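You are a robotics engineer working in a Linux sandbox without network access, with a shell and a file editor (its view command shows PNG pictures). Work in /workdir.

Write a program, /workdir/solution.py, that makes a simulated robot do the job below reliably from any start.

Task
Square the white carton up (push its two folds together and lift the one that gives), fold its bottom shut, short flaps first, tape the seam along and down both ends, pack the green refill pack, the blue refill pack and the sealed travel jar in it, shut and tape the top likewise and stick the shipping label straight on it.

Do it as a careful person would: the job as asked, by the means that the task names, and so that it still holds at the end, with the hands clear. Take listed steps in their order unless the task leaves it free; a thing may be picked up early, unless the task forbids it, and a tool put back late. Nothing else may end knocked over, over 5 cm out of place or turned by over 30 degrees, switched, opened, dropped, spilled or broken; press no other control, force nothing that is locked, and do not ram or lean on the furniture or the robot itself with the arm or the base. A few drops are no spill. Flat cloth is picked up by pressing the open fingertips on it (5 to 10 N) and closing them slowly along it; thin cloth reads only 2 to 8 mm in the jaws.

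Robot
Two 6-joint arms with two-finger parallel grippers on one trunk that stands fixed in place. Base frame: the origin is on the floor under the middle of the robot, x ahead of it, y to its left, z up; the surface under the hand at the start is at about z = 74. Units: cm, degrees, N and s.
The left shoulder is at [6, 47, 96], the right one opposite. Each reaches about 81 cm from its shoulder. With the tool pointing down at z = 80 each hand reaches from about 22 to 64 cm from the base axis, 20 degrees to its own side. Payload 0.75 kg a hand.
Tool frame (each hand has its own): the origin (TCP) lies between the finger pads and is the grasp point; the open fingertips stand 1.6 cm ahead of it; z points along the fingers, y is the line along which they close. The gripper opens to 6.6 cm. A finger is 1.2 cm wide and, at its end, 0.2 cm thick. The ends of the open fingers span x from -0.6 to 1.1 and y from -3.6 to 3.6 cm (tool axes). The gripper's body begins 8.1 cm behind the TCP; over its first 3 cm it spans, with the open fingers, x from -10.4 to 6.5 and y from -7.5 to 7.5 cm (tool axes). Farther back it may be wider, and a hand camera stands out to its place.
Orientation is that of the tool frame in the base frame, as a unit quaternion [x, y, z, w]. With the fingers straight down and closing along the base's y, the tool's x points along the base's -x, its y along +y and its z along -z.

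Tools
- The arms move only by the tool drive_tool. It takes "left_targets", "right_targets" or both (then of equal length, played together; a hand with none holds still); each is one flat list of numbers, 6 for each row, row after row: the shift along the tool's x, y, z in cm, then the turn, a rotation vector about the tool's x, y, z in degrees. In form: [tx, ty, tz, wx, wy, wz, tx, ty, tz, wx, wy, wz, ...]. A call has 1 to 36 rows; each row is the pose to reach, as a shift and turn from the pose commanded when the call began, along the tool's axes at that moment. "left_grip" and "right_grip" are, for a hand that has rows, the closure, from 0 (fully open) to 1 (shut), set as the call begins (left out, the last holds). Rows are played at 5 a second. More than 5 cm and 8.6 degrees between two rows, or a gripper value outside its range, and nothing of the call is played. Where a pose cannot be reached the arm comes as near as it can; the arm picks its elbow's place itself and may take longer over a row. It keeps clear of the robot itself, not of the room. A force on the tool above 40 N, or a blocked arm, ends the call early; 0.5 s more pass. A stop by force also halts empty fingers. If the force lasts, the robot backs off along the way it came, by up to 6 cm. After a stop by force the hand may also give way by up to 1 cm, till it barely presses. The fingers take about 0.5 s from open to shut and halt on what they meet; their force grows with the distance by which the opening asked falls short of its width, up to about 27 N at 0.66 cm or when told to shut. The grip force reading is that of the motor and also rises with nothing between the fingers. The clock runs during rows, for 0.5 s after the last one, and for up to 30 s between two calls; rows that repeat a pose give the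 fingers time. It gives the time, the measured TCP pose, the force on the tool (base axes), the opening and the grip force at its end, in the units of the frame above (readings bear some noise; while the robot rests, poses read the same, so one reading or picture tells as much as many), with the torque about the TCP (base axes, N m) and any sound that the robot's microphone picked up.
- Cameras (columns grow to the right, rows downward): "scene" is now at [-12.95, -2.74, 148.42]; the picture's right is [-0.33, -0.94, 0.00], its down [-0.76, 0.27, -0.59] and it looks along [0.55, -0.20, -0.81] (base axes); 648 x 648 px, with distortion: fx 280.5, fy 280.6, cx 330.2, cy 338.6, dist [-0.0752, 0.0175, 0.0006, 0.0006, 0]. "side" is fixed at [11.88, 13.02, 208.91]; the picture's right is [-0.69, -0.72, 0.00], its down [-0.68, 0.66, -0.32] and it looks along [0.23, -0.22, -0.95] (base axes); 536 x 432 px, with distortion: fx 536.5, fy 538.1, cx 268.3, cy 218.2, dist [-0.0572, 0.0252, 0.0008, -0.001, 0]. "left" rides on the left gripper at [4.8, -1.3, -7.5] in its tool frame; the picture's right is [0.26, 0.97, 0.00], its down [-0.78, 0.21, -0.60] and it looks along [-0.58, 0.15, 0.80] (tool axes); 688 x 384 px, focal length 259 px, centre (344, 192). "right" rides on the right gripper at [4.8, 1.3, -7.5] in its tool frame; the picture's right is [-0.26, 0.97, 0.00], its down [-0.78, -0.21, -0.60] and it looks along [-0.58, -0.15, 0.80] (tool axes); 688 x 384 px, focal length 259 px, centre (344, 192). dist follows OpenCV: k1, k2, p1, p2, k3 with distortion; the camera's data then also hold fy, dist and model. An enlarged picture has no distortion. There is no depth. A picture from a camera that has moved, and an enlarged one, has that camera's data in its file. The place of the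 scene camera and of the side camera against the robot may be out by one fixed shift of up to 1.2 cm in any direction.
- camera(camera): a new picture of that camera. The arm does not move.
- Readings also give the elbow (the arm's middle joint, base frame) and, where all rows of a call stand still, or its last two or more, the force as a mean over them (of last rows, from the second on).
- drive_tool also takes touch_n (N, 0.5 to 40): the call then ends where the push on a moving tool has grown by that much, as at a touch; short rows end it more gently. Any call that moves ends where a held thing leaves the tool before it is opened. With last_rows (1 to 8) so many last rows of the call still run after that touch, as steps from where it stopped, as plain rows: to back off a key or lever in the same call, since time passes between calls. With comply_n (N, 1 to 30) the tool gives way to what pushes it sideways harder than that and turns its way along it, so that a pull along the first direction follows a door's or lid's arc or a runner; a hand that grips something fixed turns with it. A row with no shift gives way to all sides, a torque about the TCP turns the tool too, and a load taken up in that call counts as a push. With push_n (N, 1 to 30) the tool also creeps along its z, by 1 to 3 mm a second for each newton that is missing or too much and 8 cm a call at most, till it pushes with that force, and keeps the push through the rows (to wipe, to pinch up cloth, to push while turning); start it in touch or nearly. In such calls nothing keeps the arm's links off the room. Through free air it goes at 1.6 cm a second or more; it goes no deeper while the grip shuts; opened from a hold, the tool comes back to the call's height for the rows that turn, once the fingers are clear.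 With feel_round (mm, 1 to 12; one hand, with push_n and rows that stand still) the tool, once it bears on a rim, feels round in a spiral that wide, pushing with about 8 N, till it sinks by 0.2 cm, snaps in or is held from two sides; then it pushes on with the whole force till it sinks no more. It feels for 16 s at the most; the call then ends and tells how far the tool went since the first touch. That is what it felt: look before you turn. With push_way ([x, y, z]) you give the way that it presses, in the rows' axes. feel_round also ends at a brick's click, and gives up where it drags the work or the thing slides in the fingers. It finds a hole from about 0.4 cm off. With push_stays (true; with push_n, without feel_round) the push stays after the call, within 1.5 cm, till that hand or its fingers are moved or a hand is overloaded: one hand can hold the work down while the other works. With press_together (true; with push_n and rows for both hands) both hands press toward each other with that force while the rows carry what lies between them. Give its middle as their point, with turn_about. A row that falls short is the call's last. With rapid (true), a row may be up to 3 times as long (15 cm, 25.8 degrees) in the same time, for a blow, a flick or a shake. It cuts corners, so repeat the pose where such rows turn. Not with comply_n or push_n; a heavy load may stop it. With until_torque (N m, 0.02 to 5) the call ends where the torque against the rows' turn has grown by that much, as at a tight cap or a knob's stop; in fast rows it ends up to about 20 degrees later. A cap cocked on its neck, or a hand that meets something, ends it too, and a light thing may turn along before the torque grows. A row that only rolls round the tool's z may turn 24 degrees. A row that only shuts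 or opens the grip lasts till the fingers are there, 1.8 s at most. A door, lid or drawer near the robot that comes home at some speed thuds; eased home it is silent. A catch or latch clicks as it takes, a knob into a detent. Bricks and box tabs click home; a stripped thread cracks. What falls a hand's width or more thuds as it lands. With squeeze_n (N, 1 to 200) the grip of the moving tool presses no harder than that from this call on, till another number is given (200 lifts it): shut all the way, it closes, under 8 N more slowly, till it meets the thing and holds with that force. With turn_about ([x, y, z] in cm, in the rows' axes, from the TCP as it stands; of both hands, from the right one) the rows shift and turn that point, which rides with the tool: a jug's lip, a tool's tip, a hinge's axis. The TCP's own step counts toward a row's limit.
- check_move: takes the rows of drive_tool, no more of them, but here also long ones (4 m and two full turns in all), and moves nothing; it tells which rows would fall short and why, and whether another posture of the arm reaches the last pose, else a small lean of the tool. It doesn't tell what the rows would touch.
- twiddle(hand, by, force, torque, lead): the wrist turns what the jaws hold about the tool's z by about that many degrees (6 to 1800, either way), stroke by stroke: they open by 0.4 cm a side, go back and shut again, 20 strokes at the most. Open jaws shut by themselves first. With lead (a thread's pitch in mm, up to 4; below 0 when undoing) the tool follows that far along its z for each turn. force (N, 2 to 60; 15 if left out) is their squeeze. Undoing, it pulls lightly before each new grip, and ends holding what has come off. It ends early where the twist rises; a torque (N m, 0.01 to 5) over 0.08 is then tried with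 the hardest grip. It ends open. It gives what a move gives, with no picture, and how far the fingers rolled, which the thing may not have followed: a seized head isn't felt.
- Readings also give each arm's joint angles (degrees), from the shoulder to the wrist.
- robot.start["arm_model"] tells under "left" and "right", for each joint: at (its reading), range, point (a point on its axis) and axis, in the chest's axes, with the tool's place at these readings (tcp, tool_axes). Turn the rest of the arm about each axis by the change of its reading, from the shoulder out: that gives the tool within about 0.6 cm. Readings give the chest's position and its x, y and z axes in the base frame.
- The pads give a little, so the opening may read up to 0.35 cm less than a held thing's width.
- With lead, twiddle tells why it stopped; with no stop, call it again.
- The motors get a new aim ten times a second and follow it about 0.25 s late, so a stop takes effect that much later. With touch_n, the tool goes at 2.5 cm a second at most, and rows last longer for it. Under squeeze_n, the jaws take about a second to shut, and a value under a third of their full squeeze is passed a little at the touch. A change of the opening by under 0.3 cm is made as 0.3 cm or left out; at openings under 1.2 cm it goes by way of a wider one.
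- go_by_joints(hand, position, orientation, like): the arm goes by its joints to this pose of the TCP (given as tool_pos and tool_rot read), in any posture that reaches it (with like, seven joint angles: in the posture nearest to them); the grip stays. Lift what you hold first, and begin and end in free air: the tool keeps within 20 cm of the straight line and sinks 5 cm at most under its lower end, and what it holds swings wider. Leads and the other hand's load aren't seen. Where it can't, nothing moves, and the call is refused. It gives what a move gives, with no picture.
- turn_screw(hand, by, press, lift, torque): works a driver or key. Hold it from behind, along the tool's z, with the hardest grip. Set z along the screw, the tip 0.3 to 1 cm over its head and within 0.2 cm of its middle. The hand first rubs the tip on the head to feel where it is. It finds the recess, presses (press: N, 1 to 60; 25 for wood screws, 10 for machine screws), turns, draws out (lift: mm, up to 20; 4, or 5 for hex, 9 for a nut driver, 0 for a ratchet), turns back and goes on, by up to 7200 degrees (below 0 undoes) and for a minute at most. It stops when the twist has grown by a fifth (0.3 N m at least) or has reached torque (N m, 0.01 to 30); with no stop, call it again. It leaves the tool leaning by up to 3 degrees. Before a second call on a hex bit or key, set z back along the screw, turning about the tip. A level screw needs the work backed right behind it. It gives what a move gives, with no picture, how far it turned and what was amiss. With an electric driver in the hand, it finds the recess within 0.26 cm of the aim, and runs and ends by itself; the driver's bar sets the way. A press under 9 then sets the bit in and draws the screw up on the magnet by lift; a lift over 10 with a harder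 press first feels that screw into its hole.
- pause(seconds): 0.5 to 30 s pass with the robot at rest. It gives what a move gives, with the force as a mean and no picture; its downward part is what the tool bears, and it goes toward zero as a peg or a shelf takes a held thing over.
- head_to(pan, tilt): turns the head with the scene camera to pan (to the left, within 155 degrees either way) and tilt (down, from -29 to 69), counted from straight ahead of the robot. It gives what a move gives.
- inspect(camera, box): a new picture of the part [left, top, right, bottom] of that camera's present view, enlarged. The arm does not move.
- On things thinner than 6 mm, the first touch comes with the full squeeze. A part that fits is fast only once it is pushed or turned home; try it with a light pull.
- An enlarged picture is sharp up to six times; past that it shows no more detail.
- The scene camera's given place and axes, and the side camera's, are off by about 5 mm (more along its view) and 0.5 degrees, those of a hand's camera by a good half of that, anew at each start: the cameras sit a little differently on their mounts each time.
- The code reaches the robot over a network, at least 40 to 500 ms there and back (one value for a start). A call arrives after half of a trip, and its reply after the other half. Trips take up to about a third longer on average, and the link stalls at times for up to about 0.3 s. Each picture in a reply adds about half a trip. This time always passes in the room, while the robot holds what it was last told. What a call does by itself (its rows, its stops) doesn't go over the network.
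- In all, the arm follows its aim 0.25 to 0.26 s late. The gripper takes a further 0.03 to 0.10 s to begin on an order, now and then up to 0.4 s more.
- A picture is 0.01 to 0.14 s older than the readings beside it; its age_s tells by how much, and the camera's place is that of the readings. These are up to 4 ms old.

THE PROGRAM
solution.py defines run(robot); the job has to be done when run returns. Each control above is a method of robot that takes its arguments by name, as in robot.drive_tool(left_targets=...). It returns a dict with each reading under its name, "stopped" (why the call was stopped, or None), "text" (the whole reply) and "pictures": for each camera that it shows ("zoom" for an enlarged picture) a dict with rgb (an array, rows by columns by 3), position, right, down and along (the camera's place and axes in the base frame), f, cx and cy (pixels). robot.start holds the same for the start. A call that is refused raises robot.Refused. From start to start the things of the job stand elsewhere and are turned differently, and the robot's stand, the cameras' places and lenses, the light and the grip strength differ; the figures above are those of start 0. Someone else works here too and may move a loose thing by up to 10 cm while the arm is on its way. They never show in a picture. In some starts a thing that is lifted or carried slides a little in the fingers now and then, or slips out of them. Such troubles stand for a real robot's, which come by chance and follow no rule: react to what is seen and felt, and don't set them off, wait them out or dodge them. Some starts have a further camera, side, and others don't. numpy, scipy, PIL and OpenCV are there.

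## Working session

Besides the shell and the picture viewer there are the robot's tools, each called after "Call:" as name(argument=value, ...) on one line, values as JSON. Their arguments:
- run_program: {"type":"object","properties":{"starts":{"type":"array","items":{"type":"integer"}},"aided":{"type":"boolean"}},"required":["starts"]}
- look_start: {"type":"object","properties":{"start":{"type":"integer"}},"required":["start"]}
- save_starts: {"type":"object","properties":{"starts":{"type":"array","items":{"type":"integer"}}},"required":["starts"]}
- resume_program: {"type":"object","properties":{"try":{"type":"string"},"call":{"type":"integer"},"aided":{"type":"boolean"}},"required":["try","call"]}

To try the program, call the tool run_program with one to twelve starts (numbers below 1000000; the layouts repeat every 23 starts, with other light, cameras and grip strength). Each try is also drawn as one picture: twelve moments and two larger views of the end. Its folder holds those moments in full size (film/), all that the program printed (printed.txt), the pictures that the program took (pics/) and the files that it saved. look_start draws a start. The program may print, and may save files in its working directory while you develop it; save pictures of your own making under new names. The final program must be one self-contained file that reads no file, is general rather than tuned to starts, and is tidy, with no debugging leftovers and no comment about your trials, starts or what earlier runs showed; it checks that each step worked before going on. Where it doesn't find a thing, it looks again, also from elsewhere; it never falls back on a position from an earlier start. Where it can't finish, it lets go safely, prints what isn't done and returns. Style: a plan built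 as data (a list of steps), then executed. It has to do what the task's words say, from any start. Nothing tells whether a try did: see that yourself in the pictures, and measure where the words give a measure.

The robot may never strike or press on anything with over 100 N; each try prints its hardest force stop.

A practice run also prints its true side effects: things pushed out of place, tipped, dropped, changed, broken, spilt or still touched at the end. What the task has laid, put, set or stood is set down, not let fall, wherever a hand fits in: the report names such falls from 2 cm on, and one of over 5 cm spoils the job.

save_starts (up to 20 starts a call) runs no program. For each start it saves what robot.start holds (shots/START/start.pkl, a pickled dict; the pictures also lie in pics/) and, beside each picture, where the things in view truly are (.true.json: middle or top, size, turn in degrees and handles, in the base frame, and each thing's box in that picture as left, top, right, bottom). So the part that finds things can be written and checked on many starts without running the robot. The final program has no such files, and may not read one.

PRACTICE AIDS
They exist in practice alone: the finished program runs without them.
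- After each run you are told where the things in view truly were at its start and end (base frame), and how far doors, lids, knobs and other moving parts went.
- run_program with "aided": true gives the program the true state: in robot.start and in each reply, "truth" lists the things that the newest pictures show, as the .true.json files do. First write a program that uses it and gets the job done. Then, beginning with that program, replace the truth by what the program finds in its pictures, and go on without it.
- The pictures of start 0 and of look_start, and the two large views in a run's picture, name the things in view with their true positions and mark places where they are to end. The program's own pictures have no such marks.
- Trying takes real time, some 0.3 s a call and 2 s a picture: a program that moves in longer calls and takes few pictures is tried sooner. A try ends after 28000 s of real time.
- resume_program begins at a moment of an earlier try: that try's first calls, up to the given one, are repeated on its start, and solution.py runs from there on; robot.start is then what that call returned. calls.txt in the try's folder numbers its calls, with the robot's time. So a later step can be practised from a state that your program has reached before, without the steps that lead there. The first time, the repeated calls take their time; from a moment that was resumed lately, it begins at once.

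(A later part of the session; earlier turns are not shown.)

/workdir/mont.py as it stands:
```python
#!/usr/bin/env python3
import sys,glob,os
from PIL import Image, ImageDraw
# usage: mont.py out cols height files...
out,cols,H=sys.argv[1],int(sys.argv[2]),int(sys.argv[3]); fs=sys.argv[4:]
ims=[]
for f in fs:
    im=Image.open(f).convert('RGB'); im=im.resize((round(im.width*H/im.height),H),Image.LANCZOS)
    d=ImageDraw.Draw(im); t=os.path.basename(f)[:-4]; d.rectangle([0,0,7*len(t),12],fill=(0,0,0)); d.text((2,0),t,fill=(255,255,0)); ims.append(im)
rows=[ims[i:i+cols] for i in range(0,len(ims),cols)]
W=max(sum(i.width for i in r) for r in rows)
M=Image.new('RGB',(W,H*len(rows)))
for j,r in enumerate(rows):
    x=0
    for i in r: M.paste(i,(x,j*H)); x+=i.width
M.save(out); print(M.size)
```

View /workdir/tmp/m.png

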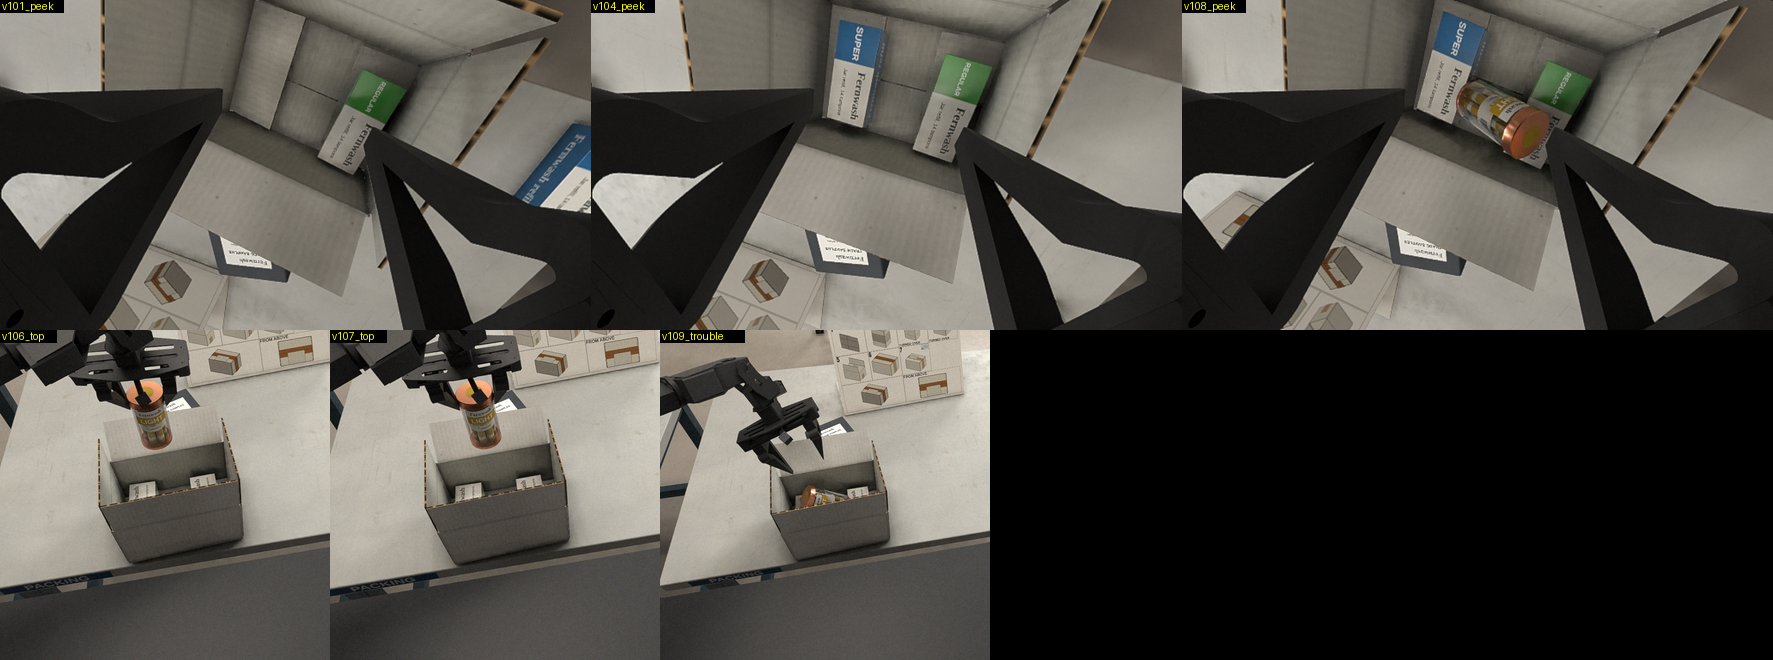

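```bash
cd /workdir; cat src/d_fit.py; for s in 1105 1106; do echo == $s; grep -n -B7 -A16 "not to be seen in the hand" runs/142_start$s/log.txt | cut -c1-230 | head -50; done
```

```text
# ---------------------------------------------------------------- fitting models to a picture
# A model is an array of probes (x, y, z, tangent x, y, z, kind, weight). Each says what should show at
# its place: an edge along the tangent, or a colour.

EDGE, BUSY, GREEN, BLUE, YELLOW, TAN, DARK, LIGHT, MASKED = 0, *range(8, 16)
BLURS = (1.0, 0.35, 0.11)


def probes(points, kind, weight=1.0, tangents=0.0):
    rows = np.zeros(np.shape(points)[:-1] + (8,))
    rows[..., :3], rows[..., 3:6], rows[..., 6], rows[..., 7] = points, tangents, kind, weight
    return rows


def stroke(a, b, count, weight=1.0):
    a, b = np.asarray(a, float)[..., None, :], np.asarray(b, float)[..., None, :]
    return probes(a + (b - a) * ((np.arange(count) + 0.5) / count)[:, None], EDGE, weight, unit(b - a))


def outline(points, weight=1.0):
    points = np.asarray(points, float)
    return np.concatenate([stroke(a, b, 1 + int(norm(b - a) / 0.8), weight)
                           for a, b in zip(points, np.roll(points, -1, 0))])


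def ring(x, y, z, radius, kind, weight=1.0, arc=(0, 360)):
    angles = np.linspace(*arc, 4 + int(radius * abs(arc[1] - arc[0]) / 50), endpoint=False)
    spokes = np.stack([cos(angles), sin(angles), 0 * angles], -1)
    return probes(vec(x, y, z) + radius * spokes, kind, weight, np.cross(Z, spokes))


def patch(xs, ys, z, kind, weight=1.0):
    return probes(np.array(list(product(xs, ys, [z])), float), kind, weight)


def rectangle(x, y, z):
    return [(x, y, z), (-x, y, z), (-x, -y, z), (x, -y, z)]


def posed(poses, model):
    """The model's probes at each of these poses."""
    moved = carry(poses, model[..., :3])
    return np.concatenate([moved, model[..., 3:6] @ np.swapaxes(poses[..., :3, :3], -1, -2),
                           np.broadcast_to(model[..., 6:], moved.shape[:-1] + (2,))], -1)


def levels(params, z):
    """Level poses at height z from rows that begin with x, y and yaw."""
    poses = spin(Z, params[..., 2])
    poses[..., :2, 3], poses[..., 2, 3] = params[..., :2], z
    return poses


class Features:
    """Maps of a picture's edges and colours, without the arms, at three degrees of blur."""

    def __init__(self, view, point, balls, white):
        self.view, scale = view, view.scale(point)
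        rgb = cv2.GaussianBlur(view.rgb, (0, 0), 1.0)
        hue, colour, value = cv2.split(cv2.cvtColor(np.float32(rgb / white), cv2.COLOR_RGB2HSV))
        arms = np.zeros(value.shape, np.uint8)
        for ball in balls[(balls[:, :3] - view.eye) @ view.axes[:, 2] > balls[:, 3] + 1]:
            cv2.circle(arms, np.int32(view.pixel(ball[:3])).tolist(), int((ball[3] + 1.2) * view.scale(ball[:3])), 1, -1)
        arms = cv2.dilate(arms & (value < 0.55) & (colour < 0.35), np.ones((7, 7), np.uint8))

        def tinted(low, high, least):
            return (hue > low) & (hue < high) & (colour > least) & (value > 0.15)

        edges = self.edges(rgb) * (1 - arms)
        colours = np.float32([tinted(80, 165, 0.3), tinted(190, 240, 0.33), tinted(38, 62, 0.45), tinted(8, 38, 0.38),
                              value < 0.6, (value > 0.85) & (colour < 0.2)]) * (1 - arms)
        self.maps = []
        for blur in BLURS:
            sigma = max(blur * scale, 1.0)
            maps = [self.blurred(edge, sigma) * sigma * 2.5 for edge in (*edges, edges.max(0))]
            maps += [self.blurred(layer, sigma * 0.6) for layer in (*colours, np.float32(arms))]
            maps = np.uint8(np.clip(maps, 0, 1) * 255)
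            maps[:, [0, -1]] = maps[:, :, [0, -1]] = 0
            maps[MASKED, [0, -1]] = maps[MASKED, :, [0, -1]] = 255
            self.maps.append(maps)

    @staticmethod
    def blurred(image, sigma):
        if sigma < 3:
            return cv2.GaussianBlur(image, (0, 0), sigma)
        small = cv2.resize(image, None, fx=1 / 3, fy=1 / 3, interpolation=cv2.INTER_AREA)
        return cv2.resize(cv2.GaussianBlur(small, (0, 0), sigma / 3), image.shape[::-1])

    @staticmethod
    def edges(rgb):
        """Thin edges, sorted into eight directions."""
        mix = np.float32([[0.33, 0.34, 0.33], [0.25, 0, -0.25], [-0.15, 0.3, -0.15]])
        logs = np.log(rgb + 25) @ mix.T
        across, down = cv2.Sobel(logs, -1, 1, 0) / 8, cv2.Sobel(logs, -1, 0, 1) / 8
        strongest = np.hypot(across, down).argmax(2)[..., None]
        across, down = (np.take_along_axis(slope, strongest, 2)[..., 0] for slope in (across, down))
        strength = np.hypot(across, down) + 1e-9
        rows, columns = np.indices(strength.shape, np.float32)
        crest = np.all([strength >= cv2.remap(strength, columns + k * across / strength, rows + k * down / strength,
                                              cv2.INTER_LINEAR) for k in (-1, 1)], 0)
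        weight = crest * np.clip((strength / np.median(strength) - 2) / 3, 0, 1)
        angle = atan(across, -down)
        return np.float32([weight * np.maximum(cos(2 * (angle - 22.5 * k)), 0) ** 3 for k in range(8)])

    def values(self, model, blur=2, kind=None):
        pixels = self.view.pixel(model[..., :3])
        if kind is None:
            way = self.view.pixel(model[..., :3] + 0.2 * model[..., 3:6]) - pixels
            kind = np.where(model[..., 6] == EDGE, np.rint(atan(way[..., 1], way[..., 0]) / 22.5) % 8, model[..., 6])
        maps = self.maps[blur]
        pixels = np.clip(np.rint(pixels), 0, vec(*maps.shape[:0:-1]) - 1).astype(int)
        return maps[np.asarray(kind, int), pixels[..., 1], pixels[..., 0]] / 255

    def score(self, model, blur):
        return (self.values(model, blur) * model[..., 7]).sum(-1)

    def quality(self, model):
        """The share of the model that the picture bears out, of all that the arms leave in view."""
        weight = np.maximum(model[:, 7], 0)
        return self.score(model, 2) / max(weight @ (1 - self.values(model, 2, MASKED)), 0.4 * weight.sum())

    def fit(self, model, start, spread, steps):
        """The parameters, within start +- spread, at which model(parameters) fits best.

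        `steps` are the changes that move the model by about 1 cm; the first three are searched together.
        """
        rng = np.random.default_rng(0)
        start, spread, steps = (np.asarray(v, float) for v in (start, spread, steps))

        def ranked(cloud, blur):
            cloud = np.clip(cloud, start - spread, start + spread)
            scores = np.concatenate([self.score(model(part), blur) for part in np.array_split(cloud, 1 + len(cloud) // 250)])
            return cloud[np.argsort(-scores)]

        def refined(best, stages):
            for blur, width in stages:
                if width > 0.3:
                    for k in range(3, len(start)):
                        scan = np.linspace(-1, 1, 3 + int(8 * spread[k] / steps[k])) * spread[k] + start[k] - best[k]
                        best = ranked(best + np.outer(scan, np.eye(len(start))[k]), blur)[0]
                jumps = rng.normal(size=(120, len(start))) * (rng.random((120, len(start))) < max(0.5, 2.5 / len(start)))
                best = ranked(best + jumps * steps * width * (np.arange(120) > 0)[:, None], blur)[0]
            return best

        count = int(np.clip(np.prod(1 + 1.5 * spread[:3] / steps[:3]), 100, 30000))
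        cloud = start + spread * rng.uniform(-1, 1, (count, len(start))) * (np.arange(len(start)) < 3)
        cloud, seeds = ranked(cloud, 0), [start]
        while len(seeds) < 7 and len(cloud):
            seeds.append(cloud[0])
            cloud = cloud[norm((cloud - cloud[0]) / steps) > 2.5]
        rough = [refined(seed, ((0, 0.6), (1, 0.5), (1, 0.25), (2, 0.15))) for seed in seeds]
        return refined(ranked(np.array(rough), 2)[0], ((1, 0.31), (2, 0.15), (2, 0.08), (2, 0.05)))


== 1105
266-   v143 top (34.0 -12.6 93.7 y-90) sh 90 [37. 22. 63. 77.] q 0.37 true (33.5 -12.9 y-89) z 93.6 tilt 0 sh 89 bbf=91 fbf=90 lbf=101 rbf=106
267-   v144 top (33.6 -12.8 93.7 y-90) sh 90 [37. 22. 65. 77.] q 0.52 true (33.5 -12.9 y-89) z 93.6 tilt 0 sh 89 bbf=91 fbf=90 lbf=101 rbf=106
268-   v145 top (33.9 -12.9 93.7 y-92) sh 90 [37. 22. 88. 77.] q 0.35 true (33.4 -13.1 y-91) z 93.6 tilt 0 sh 89 bbf=91 fbf=90 lbf=102 rbf=107
269-#6 shut_long_flaps done: call 698 t=1458 cpu 11 margin 0.8 rss 369
270-   v146 hand gun (59.9 -61.7 76.9 y11) -> (59.9 -62.5 76.9 y12) q 0.85 true (59.5 -62.2 76.9 y12)
271-   [706 drive_tool] row 6 (right hand): the held thing left the tool; the commanded pose i []
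272-   v147 held q 0.14 err [31.  34.3 97.8] gun unseen
273:TROUBLE 7 take_gun () Trouble('the tape gun is not to be seen in the hand') [('take_gun', 1763), ('_shg', 2352), ('see_held_gun', 1058)] call 712
274-   at l tip [ 35.1 -17.   94.3] err [ 0.1 -0.5  0.4] F [ 0.9 -3.3 17.2] w 0.0 ease 2.4
275-   at r tip [ 33.7 -41.6 118.1] err [-0.1 -0.1  0.2] F [ 4.5 -3.   3.9] w 0.0 ease 9.6
276:Could not shut and tape the bottom: the tape gun is not to be seen in the hand.
277-   withdrawn right
278-   withdrawn left
279-   v149 top (33.9 -12.8 93.7 y-91) sh 90 [ 84.  83. 108.  73.] q 0.53 
280-Not done: shut and tape the bottom; turn it over; spread its far flap; pack the green refill pack; pack the blue refill pack; pack the travel jar; fold the short flaps of the top; shut and tape the top; stick the label on
== 1106
87-   v55 seam (33.6 -13.1 93.7 y-90) q 0.66 laid 9.5  || box [-0.1 -0.3  0.1] y0 t0 bbf=91 fbf=91
88-   v56 held q 0.87 err [ 0.1  0.4 -0.3] grip [-24.1   3.7   0.4] pitch 24 off 7.0 1.0 | roller [ 9.8 -0.3  1.2] lean 38 tilt 1.0 yaw 3.7
89-#10 tape_top done: call 314 t=625 cpu 18 margin 0.7 rss 361
90-   v57 held q 0.85 err [ 0.3  0.9 -0.7] grip [-24.2   3.5   0.2] pitch 23 off 0.1 0.7 | roller [13.7 -0.3  0.4] lean 43 tilt 4.1 yaw 1.2
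91-   [326 drive_tool] row 7 (right hand): the held thing left the tool; the commanded pose i ['heard: snap, thud']
92-   v58 taped (33.8 -13.3 93.7 y-91) q 0.81 10.5  || box [-0.  -0.2 -0. ] y0 t0 bbf=91 fbf=91
93-   v59 held q 0.08 err [27.1 34.1 93.1] gun unseen
94:TROUBLE 11 tape_right_wall () Trouble('the tape gun is not to be seen in the hand') [('see_roller', 1790), ('_shg', 2352), ('see_held_gun', 1058)] call 330
95-   at l tip [34.2 -5.  92.2] err [0.7 0.1 0.4] F [ 4.7 -2.3 16.3] w 6.62 ease 4.8
96-   at r tip [ 33.1 -50.   99.6] err [ 0.1 -0.   0.1] F [ 1.  -1.4  4. ] w 0.0 ease 5.8
97:Could not shut and tape the bottom: the tape gun is not to be seen in the hand.
98-   withdrawn right
99-   withdrawn left
100-   v61 top (33.6 -13.1 93.7 y-91) sh 90 [ 18.  21. 108.  74.] q 0.44 
101-   v62 top (32.9 -13.1 93.7 y-91) sh 90 [ 18.  21. 106.  71.] q 0.43 true (32.8 -13.1 y-90) z 93.6 tilt 0 sh 90 bbf=91 fbf=91 lbf=106 rbf=105
102-   v63 top (33.1 -13.1 93.7 y-90) sh 90 [18. 21. 61. 71.] q 0.49 true (32.7 -13.1 y-90) z 93.6 tilt 0 sh 90 bbf=91 fbf=91 lbf=105 rbf=107
103-   v64 top (32.9 -13.3 93.7 y-91) sh 90 [18. 21. 88. 71.] q 0.42 true (32.8 -13.2 y-91) z 93.6 tilt 0 sh 90 bbf=91 fbf=91 lbf=106 rbf=107
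104-#6 shut_long_flaps done: call 359 t=731 cpu 5 margin 0.7 rss 361
105-   v65 hand gun (39.4 -29.3 76.9 y51) -> (38.4 -28.6 76.9 y57) q 0.82 true (38.9 -29.0 76.9 y55)
106-   [365 drive_tool]  ["right hand out of reach, approached as far as the arm can: row 5 (row 5: the arm would meet the robot's body; "]
107-   [366 drive_tool]  ["right hand out of reach, approached as far as the arm can: row 1 (row 1: the arm would meet the robot's body; "]
108-   [367 drive_tool]  ["right hand out of reach, approached as far as the arm can: row 1 (row 1: the arm would meet the robot's body; "]
109-   [368 drive_tool]  ["right hand out of reach, approached as far as the arm can: row 1 (row 1: the arm would meet the robot's body; "]
110-   [369 drive_tool]  ["right hand out of reach, approached as far as the arm can: row 1 (row 1: the arm would meet the robot's body; "]
111-   v66 hand gun (39.3 -29.2 76.9 y52) -> (38.4 -28.7 76.9 y57) q 0.83 true (38.9 -29.0 76.9 y55)
112-   [377 drive_tool]  ["right hand out of reach, approached as far as the arm can: row 5 (row 5: the arm would meet the robot's body; "]
113-   [378 drive_tool]  ["right hand out of reach, approached as far as the arm can: row 1 (row 1: the arm would meet the robot's body; "]
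```

```bash
cd /workdir; ls runs/142_start1106 | grep -v -E "^v[0-9]|^mark"; ls runs/142_start1106/film; sed -n 318,330p runs/142_start1106/calls.txt | cut -c1-250; sed -n 700,712p runs/142_start1105/calls.txt | cut -c1-250; grep -l "left the tool" runs/*/log.txt runs/*/printed.txt | head -50
```

```text
calls.txt
film
film.png
log.txt
pics
printed.txt
solution.py
00_0s.png
01_41s.png
02_83s.png
03_118s.png
04_177s.png
05_259s.png
06_414s.png
07_576s.png
08_755s.png
09_883s.png
10_1034s.png
11_1165s.png
318 637.1 s drive_tool
319 638.1 s drive_tool
320 641.3 s drive_tool
321 643.9 s drive_tool
322 645.4 s drive_tool
323 647.6 s drive_tool
324 647.7 s inspect
325 651.7 s drive_tool
326 654.1 s drive_tool
327 654.1 s inspect
328 657.5 s drive_tool
329 658.9 s drive_tool
330 659.0 s inspect
700 1463.3 s drive_tool
701 1463.4 s camera
702 1466.0 s drive_tool
703 1467.0 s drive_tool
704 1468.4 s drive_tool
705 1470.0 s drive_tool
706 1472.5 s drive_tool
707 1477.5 s drive_tool
708 1480.2 s drive_tool
709 1482.9 s drive_tool
710 1483.7 s go_by_joints
711 1484.9 s drive_tool
712 1485.1 s inspect
runs/138_start1095/log.txt
runs/142_start1105/log.txt
runs/142_start1106/log.txt
```

```bash
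cd /workdir; grep -B6 -A4 "left the tool" runs/138_start1095/log.txt | cut -c1-220; sed -n 262,266p runs/142_start1105/log.txt | cut -c1-200; grep -E "hand gun" runs/142_start1105/log.txt; grep -A1 "hand gun" runs/142_start1105/log.txt | grep held | cut -c1-200; r=runs/142_start1106; python3 mont.py tmp/m.png 3 420 $r/v057*.png $r/v058*.png $r/v060*.png runs/142_start1105/v146*.png runs/142_start1105/v148*.png runs/142_start1105/film/11*
```

```text
#4 square_up done: call 151 t=308 cpu 4 margin 1.4 rss 362
   v15 lying (39.0 -3.5 74.0 y-78) sh 88 q 0.59 true (39.4 -3.3 y-78) z 81.8 sh 88
   v16 lying (39.1 -3.5 74.0 y-78) sh 88 q 0.58 true (39.4 -3.3 y-78) z 81.8 sh 88
   v17 top (29.3 -12.2 93.7 y-89) sh 84 [ 5. -1. -1. -1.] q 0.53 true (29.6 -12.0 y-88) z 93.6 tilt 0 sh 84 bbf=-1 fbf=0 lbf=0 rbf=0
#5 stand_up done: call 162 t=337 cpu 8 margin 1.3 rss 362
   v18 top (29.3 -12.2 93.7 y-89) sh 85 [ 5.  2. -1. -1.] q 0.56 true (29.6 -12.0 y-88) z 93.6 tilt 0 sh 84 bbf=-1 fbf=0 lbf=0 rbf=0
   [171 drive_tool] row 4 (right hand): the held thing left the tool; the commanded pose i []
   v19 top (30.0 -12.4 93.7 y-90) sh 90 [182. 176.  -2.  -1.] q 0.51 true (30.4 -12.2 y-89) z 93.6 tilt 0 sh 89 bbf=-1 fbf=-1 lbf=72 rbf=0
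#6 fold_short_flaps done: call 174 t=374 cpu 4 margin 1.3 rss 362
   v20 top (31.8 -12.3 93.7 y-94) sh 90 [182. 176.  24.  72.] q 0.38 true (25.6 -12.1 y-93) z 93.5 tilt 1 sh 88 bbf=3 fbf=3 lbf=72 rbf=0
   [185 drive_tool] row 14 (left hand): the arm was blocked; the commanded pose is now the []
   v140 top (30.1 -14.2 93.7 y-89) sh 90 [37. 22. 64. 78.] q 0.34 
   v141 top (30.2 -14.2 93.7 y-88) sh 90 [37. 22. 64. 78.] q 0.34 true (29.6 -14.4 y-87) z 93.5 tilt 2 sh 89 bbf=91 fbf=91 lbf=102 rbf=107
   [673 drive_tool] row 8 (left hand): F at 40 N (the readings are from after the stop); t []
   v142 top (34.2 -12.8 93.7 y-91) sh 90 [37. 22. 64. 78.] q 0.40 
   v143 top (34.0 -12.6 93.7 y-90) sh 90 [37. 22. 63. 77.] q 0.37 true (33.5 -12.9 y-89) z 93.6 tilt 0 sh 89 bbf=91 fbf=90 lbf=101 rbf=106
   v25 hand gun (60.8 -60.1 76.9 y10) -> (60.9 -60.7 76.9 y11) q 0.87 true (60.5 -60.7 76.9 y10)
   v63 hand gun (60.4 -60.1 76.9 y11) -> (60.3 -61.0 76.9 y11) q 0.86 true (60.0 -60.6 76.9 y12)
   v99 hand gun (60.1 -60.9 76.9 y11) -> (60.1 -61.6 76.9 y12) q 0.87 true (59.7 -61.4 76.9 y11)
   v146 hand gun (59.9 -61.7 76.9 y11) -> (59.9 -62.5 76.9 y12) q 0.85 true (59.5 -62.2 76.9 y12)
   v26 held q 0.82 err [ 0.   0.5 -0.2] grip [-23.9   3.7   0.2] pitch 16 off -0.2 -0.7 | roller [19.9  3.8  3.5] lean 33 tilt 6.8 yaw 5.4
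   v64 held q 0.84 err [ 0.   0.5 -0.2] grip [-24.    3.8   0.1] pitch 18 off -0.1 -0.2 | roller [19.8  3.7  3.4] lean 33 tilt 6.0 yaw 3.9
   v100 held q 0.81 err [-0.3  0.3  0. ] grip [-24.1   3.8   0. ] pitch 18 off -0.2 -0.5 | roller [20.   3.5  3.3] lean 33 tilt 6.0 yaw 4.1
   [706 drive_tool] row 6 (right hand): the held thing left the tool; the commanded pose i []
(1844, 840)
```

View /workdir/tmp/m.png

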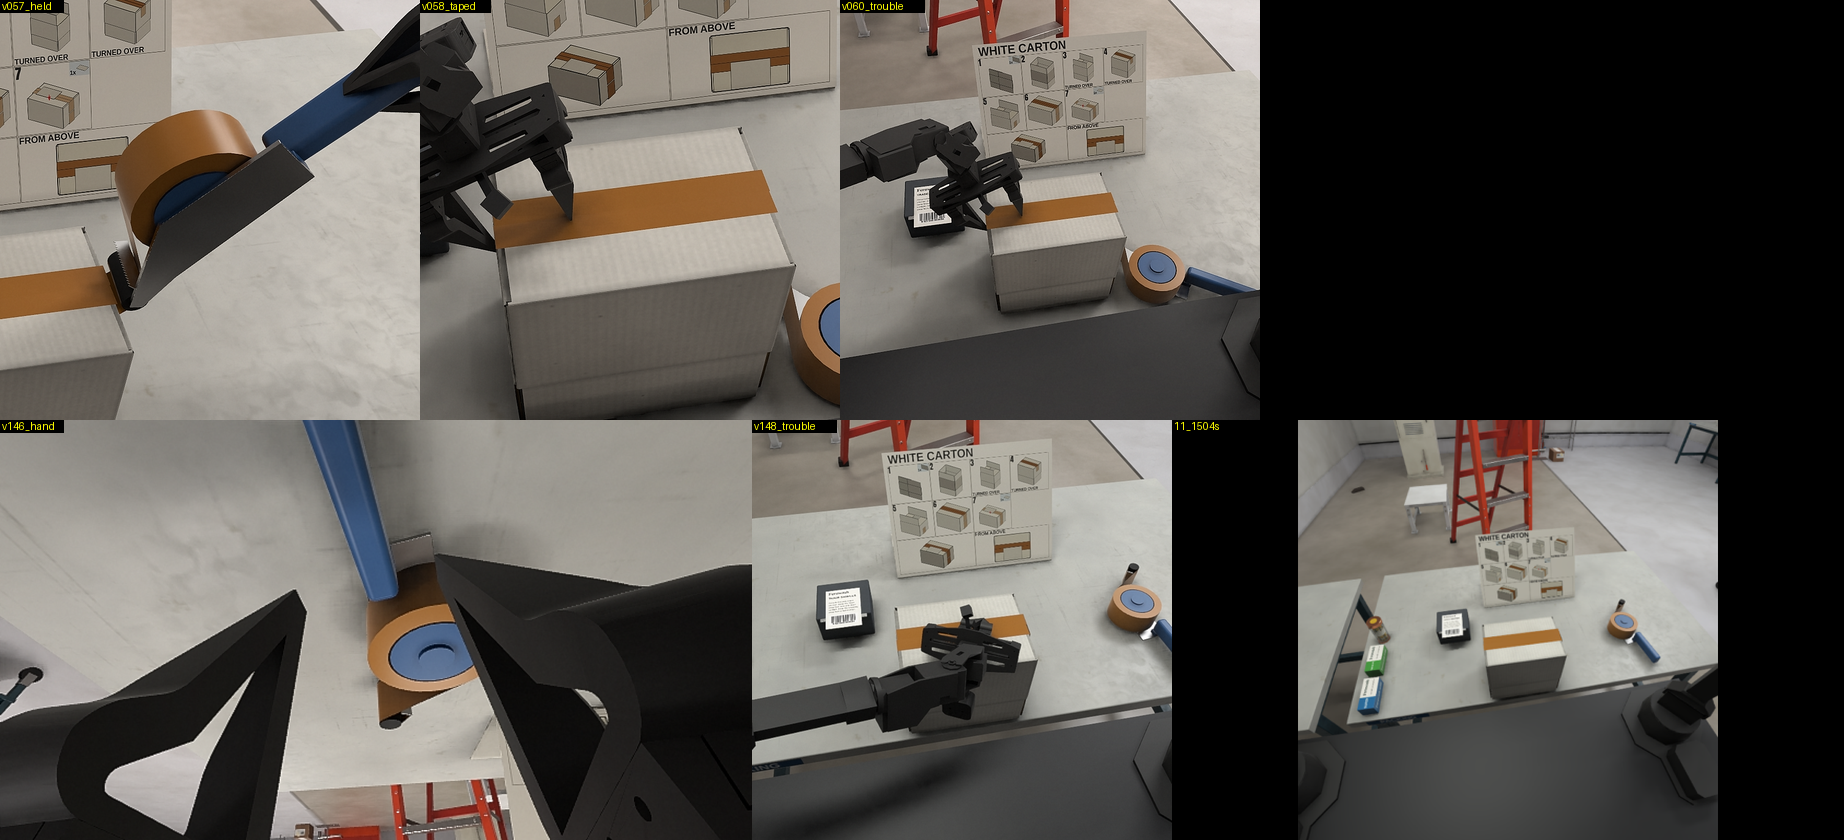

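```bash
cd /workdir; echo 1112; grep -n -B9 -A4 "TROUBLE" runs/142_start1112/log.txt | cut -c1-200 | head -30; echo 1113;  grep -n -B7 -A3 "TROUBLE 20\|TROUBLE 24" runs/142_start1113/log.txt | cut -c1-220; echo 1122; sed -n 1,200p runs/142_start1122/log.txt | cut -c1-170 | head -60
```

```text
1112
16-   v12 lying (38.4 -15.9 74.0 y-86) sh 2 q 0.69 true (38.9 -15.6 y-86) z 74.7 sh 2
17-   v13 lying (38.5 -16.8 74.0 y-86) sh 3 q 0.71 true (39.1 -16.4 y-85) z 74.7 sh 2
18-   v14 lying (38.5 -16.7 74.0 y-86) sh 3 q 0.66 true (39.1 -16.4 y-85) z 74.7 sh 2
19-   v15 lying (38.4 -16.8 74.0 y-86) sh 3 q 0.73 true (39.1 -16.4 y-85) z 74.7 sh 2
20-   v16 lying (38.7 -17.6 74.0 y-86) sh 3 q 0.73 true (39.4 -17.3 y-85) z 74.7 sh 2
21-   v17 lying (38.7 -17.7 74.0 y-86) sh 3 q 0.68 true (39.4 -17.3 y-85) z 74.7 sh 2
22-   v18 lying (38.7 -17.7 74.0 y-86) sh 3 q 0.72 true (39.4 -17.3 y-85) z 74.7 sh 2
23-   v19 lying (39.1 -18.4 74.0 y-86) sh 28 q 0.72 true (39.7 -18.0 y-86) z 77.8 sh 27
24-   [180 drive_tool] row 4 (left hand): F at 40 N (the readings are from after the stop); t []
25:TROUBLE 3 square_up () Trouble('the left arm was stopped on its way') [('bend_over', 1577), ('park', 445), ('travel', 437)] call 180
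26-   at l tip [38.2 -1.5 76.8] err [0. 0. 0.] F [-2.7  5.3  1.5] w 0.0 ease 2.9
27-   at r tip [ 40.5 -24.3  87.1] err [ 1.  -0.9 -1. ] F [ 1.3 -2.6 -0.3] w 6.59 ease 10.5
28-Could not square the carton up: the left arm was stopped on its way.
29-   withdrawn right
1113
186-   v108 top (31.4 -12.6 86.3 y-94) sh 90 [ 91.  93.  -2. -39.] q 0.62 true (31.2 -12.7 y-95) z 86.2 tilt 0 sh 90 btf=0 ftf=-34 ltf=96 rtf=97
187-#19 fold_short_flaps done: call 576 t=1217 cpu 4 margin -0.7 rss 365
188-   v109 top (31.1 -12.8 86.3 y-96) sh 90 [91. 93. -0. 90.] q 0.70 true (31.0 -12.8 y-96) z 86.2 tilt 0 sh 90 btf=1 ftf=90 ltf=97 rtf=97
189-   v110 top (30.9 -12.8 86.3 y-96) sh 90 [91. 93. 52. 90.] q 0.62 true (31.0 -12.8 y-96) z 86.2 tilt 0 sh 90 btf=47 ftf=90 ltf=97 rtf=97
190-   [591 drive_tool]  ["left hand out of reach, approached as far as the arm can: row 1 (row 1: the arm would meet the robot's body; s"]
191-   [592 drive_tool] row 1 (left hand): the arm was blocked (hand on the robot's body); the []
192-   [593 drive_tool] row 2 (left hand): the arm was blocked (hand on the robot's body); the []
193:TROUBLE 20 shut_long_flaps () Trouble('the right arm was stopped on its way') [('shut_long_flaps', 1715), ('park', 445), ('travel', 437)] call 593
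194-   at l tip [ 32.1 -16.8  87.6] err [-0.  -0.1  0.1] F [-3.5 12.5 15.3] w 0.0 ease 4.4
195-   at r tip [ 35.9 -20.3  85.3] err [-0.  0.  0.] F [ 0.  -1.   1.8] w 6.6 ease 10.7
196-Could not shut and tape the top: the right arm was stopped on its way.
--
301-   v170 seam (33.5 -13.4 86.3 y-98) q 0.55 laid -10.5  || box [ 0.1 -0.1 -0. ] y-1 t0 btf=90 ftf=90
302-   v171 held q 0.85 err [-0.1  0.2 -0.1] grip [-23.5   3.9  -0.3] pitch 27 off 1.6 0.5 | roller [-8.6  0.1  1.5] lean 21 tilt 0.0 yaw -0.2
303-   [839 drive_tool]  ['heard: rip']
304-   v172 held q 0.83 err [-0.   0.3 -0.1] grip [-23.6   3.8  -0.3] pitch 27 off 0.3 -0.7 | roller [-9.4 -0.5  2.7] lean 20 tilt -0.9 yaw -0.6
305-   [845 drive_tool]  ['heard: rip']
306-   v173 held q 0.84 err [ 0.2  0.1 -0. ] grip [-23.7   3.9  -0.2] pitch 25 off 6.0 0.7 | roller [-11.9  -0.2  -1.7] lean 27 tilt 0.9 yaw -1.2
307-   [847 drive_tool]  ['heard: snap, rip']
308:TROUBLE 24 tape_top () Trouble('the roller has left the carton') [('tape_top', 1872), ('roll', 1847)] call 847
309-   at l tip [ 34.9 -18.4  87.1] err [-0.1 -1.1  0.4] F [-0.4  2.1 18.4] w 0.0 ease 2.9
310-   at r tip [ 33.8  -9.2 104.1] err [-0.6  1.2  0.3] F [3.5 7.8 4.8] w 2.37 ease 12.7
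311-Could not shut and tape the top: the roller has left the carton.
--
342-   v193 seam (34.1 -12.8 86.3 y-99) q 0.56 laid -10.5  || box [ 0.1 -0.  -0. ] y-1 t0 btf=89 ftf=90
343-   v194 held q 0.85 err [-0.1  0.3 -0.2] grip [-23.5   3.9  -0. ] pitch 26 off 2.0 -0.7 | roller [-8.7 -0.6  1.6] lean 22 tilt 0.0 yaw 0.2
344-   [940 drive_tool]  ['heard: rip']
345-   v195 held q 0.83 err [ 0.1  0.4 -0.1] grip [-23.6   3.9  -0.1] pitch 26 off 0.8 -0.0 | roller [-9.6 -0.5  2.7] lean 21 tilt -0.8 yaw -1.5
346-   [946 drive_tool]  ['heard: rip']
347-   v196 held q 0.86 err [ 0.   0.  -0.1] grip [-23.6   3.9   0. ] pitch 24 off 6.1 0.2 | roller [-11.8   0.1  -1.6] lean 27 tilt 0.9 yaw 0.1
348-   [948 drive_tool]  ['heard: rip']
349:TROUBLE 24 tape_top () Trouble('the roller has left the carton') [('tape_top', 1872), ('roll', 1847)] call 948
350-   at l tip [ 35.7 -17.7  87.1] err [ 0.2 -1.2  0.4] F [-0.1  0.2 18.7] w 0.0 ease 3.5
351-   at r tip [ 34.6  -8.5 104.4] err [-0.7  1.1  0.3] F [2.9 9.1 5.2] w 2.35 ease 11.3
352-Could not shut and tape the top: the roller has left the carton.
1122
   v1 lying (33.2 -8.5 74.0 y-80) sh 2 q 0.48 
edge 22.8 54.4 gun (52.0 -42.2 76.9 y25) label (47.9 11.4 81.5 y-4) ['(31.9 12.1 76.0 y-169)', '(25.6 39.8 76.0 y178)', '(31.7 32.1 79.1 y0)']
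   v2 lying (32.9 -8.5 74.0 y-80) sh 2 q 0.47 
edge 22.6 54.6 gun (51.6 -41.9 76.9 y25) label (47.7 11.4 81.5 y-4) ['(31.8 12.1 76.0 y-168)', '(25.5 39.9 76.0 y178)', '(31.7 32.2 79.1 y0)']
#1 survey done: call 77 t=142 cpu 31 margin 0.0 rss 362
   v3 hand jar (31.7 32.2 79.1 y0) -> (31.2 32.1 79.1 y0) q 0.90
   v4 hand jar (60.0 38.0 79.1 y0) -> (60.5 37.5 79.1 y0) q 0.93
   v5 hand green pack (31.8 12.1 76.0 y-168) -> (32.6 12.7 76.0 y-169) q 0.78
   v6 hand green pack (49.5 38.0 76.0 y0) -> (50.4 37.7 76.0 y-0) q 0.71
#2 clear_goods done: call 104 t=210 cpu 4 margin 0.0 rss 362
   v7 lying (32.9 -8.5 74.0 y-80) sh 2 q 0.50 
   v8 lying (33.1 -8.5 74.0 y-80) sh 2 q 0.46 true (32.3 -8.5 y-80) z 74.7 sh 2
   v9 lying (32.1 -20.2 74.0 y-77) sh 2 q 0.47 true (31.6 -20.3 y-77) z 74.7 sh 2
   v10 lying (32.1 -20.1 74.0 y-77) sh 2 q 0.51 true (31.6 -20.3 y-77) z 74.7 sh 2
   [121 drive_tool] row 3 (right hand): F at 44 N (the readings are from after the stop);  []
   [123 drive_tool] row 3 (right hand): F at 54 N (the readings are from after the stop);  []
   [124 drive_tool] row 3 (right hand): F at 53 N (the readings are from after the stop);  []
   [125 drive_tool] row 3 (right hand): F at 54 N (the readings are from after the stop);  []
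   [126 drive_tool] row 10 (right hand): F at 44 N (the readings are from after the stop); []
   v11 lying (32.7 -21.2 74.0 y-77) sh 2 q 0.48 true (31.9 -21.1 y-77) z 74.7 sh 2
   v12 lying (32.7 -21.1 74.0 y-77) sh 2 q 0.48 true (31.9 -21.1 y-77) z 74.7 sh 2
   v13 lying (32.4 -21.0 74.0 y-77) sh 2 q 0.52 true (31.9 -21.1 y-77) z 74.7 sh 2
   v14 lying (32.9 -22.0 74.0 y-77) sh 2 q 0.48 true (32.2 -22.0 y-78) z 74.7 sh 2
   v15 lying (32.9 -21.9 74.0 y-78) sh 2 q 0.48 true (32.2 -22.0 y-78) z 74.7 sh 2
   v16 lying (32.8 -21.8 74.0 y-78) sh 2 q 0.50 true (32.2 -22.0 y-78) z 74.7 sh 2
   v17 lying (33.1 -22.5 74.0 y-79) sh 2 q 0.51 true (32.5 -22.6 y-78) z 74.7 sh 2
   v18 lying (33.4 -22.6 74.0 y-79) sh 2 q 0.48 true (32.5 -22.6 y-78) z 74.7 sh 2
   v19 lying (33.0 -22.5 74.0 y-79) sh 2 q 0.51 true (32.5 -22.6 y-78) z 74.7 sh 2
   v20 lying (33.6 -23.3 74.0 y-80) sh 2 q 0.52 true (32.9 -23.4 y-80) z 74.7 sh 2
   v21 lying (33.6 -23.3 74.0 y-80) sh 2 q 0.49 true (32.9 -23.4 y-80) z 74.7 sh 2
   v22 lying (33.4 -23.2 74.0 y-80) sh 2 q 0.52 true (32.9 -23.4 y-80) z 74.7 sh 2
   v23 lying (33.9 -24.1 74.0 y-81) sh 2 q 0.51 true (33.1 -24.2 y-81) z 74.7 sh 2
   v24 lying (33.8 -24.1 74.0 y-81) sh 2 q 0.50 true (33.1 -24.2 y-81) z 74.7 sh 2
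   v25 lying (33.6 -24.0 74.0 y-81) sh 2 q 0.52 true (33.1 -24.2 y-81) z 74.7 sh 2
   v26 lying (34.4 -25.0 74.0 y-82) sh 2 q 0.49 true (33.4 -25.0 y-81) z 74.7 sh 2
   v27 lying (34.4 -25.0 74.0 y-82) sh 2 q 0.47 true (33.4 -25.0 y-81) z 74.7 sh 2
   v28 lying (33.8 -24.8 74.0 y-81) sh 2 q 0.52 true (33.4 -25.0 y-81) z 74.7 sh 2
   v29 lying (34.7 -25.8 74.0 y-82) sh 2 q 0.53 true (33.8 -25.8 y-82) z 74.7 sh 2
   v30 lying (34.3 -25.7 74.0 y-82) sh 2 q 0.47 true (33.8 -25.8 y-82) z 74.7 sh 2
   v31 lying (34.3 -25.6 74.0 y-82) sh 2 q 0.50 true (33.8 -25.8 y-82) z 74.7 sh 2
   v32 lying (39.0 -21.5 74.0 y-81) sh 2 q 0.69 true (38.5 -21.7 y-81) z 74.7 sh 2
   v33 lying (38.9 -21.5 74.0 y-81) sh 2 q 0.75 true (38.5 -21.7 y-81) z 74.7 sh 2
   v34 lying (39.5 -22.0 74.0 y-82) sh 2 q 0.73 true (38.8 -22.0 y-83) z 74.7 sh 2
TROUBLE 3 square_up () Trouble('the carton does not stay square') [('square_up', 1594)] call 267
   at l tip [ 37.8 -11.1  74.3] err [0.2 0.3 0.4] F [ 0.9 -0.3 -0.9] w 0.0 ease 1.8
   at r tip [ 43.2 -51.7  83. ] err [-0.3 -0.   0.3] F [-9.8  4.1  0.6] w 0.0 ease 10.4
Could not square the carton up: the carton does not stay square.
   withdrawn right
   [274 drive_tool]  ['left hand out of reach, approached as far as the arm can: row 4 (row 4: joint 6 at its end (1 is at the should']
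   withdrawn left
```

```bash
cd /workdir; sed -n 5,16p runs/142_start1112/log.txt | cut -c1-200; for r in runs/142_start*; do echo $r $(awk '/#2 /{f=1} /#3 |TROUBLE/{f=0} f&&/lying/{n++} END{print n}' $r/log.txt); done; r=runs/142_start1122; python3 mont.py tmp/m.png 3 480 $r/v010*.png $r/v011*.png $r/v014*.png $r/v020*.png $r/v034*.png runs/142_start1112/v020*.png
```

```text
#1 survey done: call 77 t=148 cpu 27 margin 0.0 rss 355
   v3 hand jar (37.1 24.8 79.1 y0) -> (37.1 24.9 79.1 y0) q 0.83
   v4 hand jar (60.0 38.0 79.1 y0) -> (60.5 38.1 79.1 y0) q 0.86
   v5 hand blue pack (36.9 7.2 76.0 y-89) -> (37.1 7.6 76.0 y-89) q 0.90
   v6 hand blue pack (49.5 38.0 76.0 y0) -> (50.0 38.1 76.0 y-0) q 0.83
   v7 hand green pack (27.5 0.8 76.0 y-72) -> (27.6 1.0 76.0 y-72) q 0.84
   v8 hand green pack (36.0 38.0 76.0 y0) -> (36.6 37.9 76.0 y-1) q 0.71
#2 clear_goods done: call 116 t=244 cpu 5 margin 0.0 rss 355
   v9 lying (48.5 -15.8 74.0 y-83) sh 2 q 0.68 
   v10 lying (48.5 -15.8 74.0 y-83) sh 2 q 0.65 true (49.0 -15.4 y-83) z 74.7 sh 2
   v11 lying (38.4 -15.9 74.0 y-86) sh 2 q 0.63 true (38.9 -15.6 y-86) z 74.7 sh 2
   v12 lying (38.4 -15.9 74.0 y-86) sh 2 q 0.69 true (38.9 -15.6 y-86) z 74.7 sh 2
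runs/142_start1104 6
runs/142_start1105 6
runs/142_start1106 9
runs/142_start1107 6
runs/142_start1109 6
runs/142_start1112 11
runs/142_start1113 6
runs/142_start1118 6
runs/142_start1120 6
runs/142_start1122 28
(1440, 960)
```

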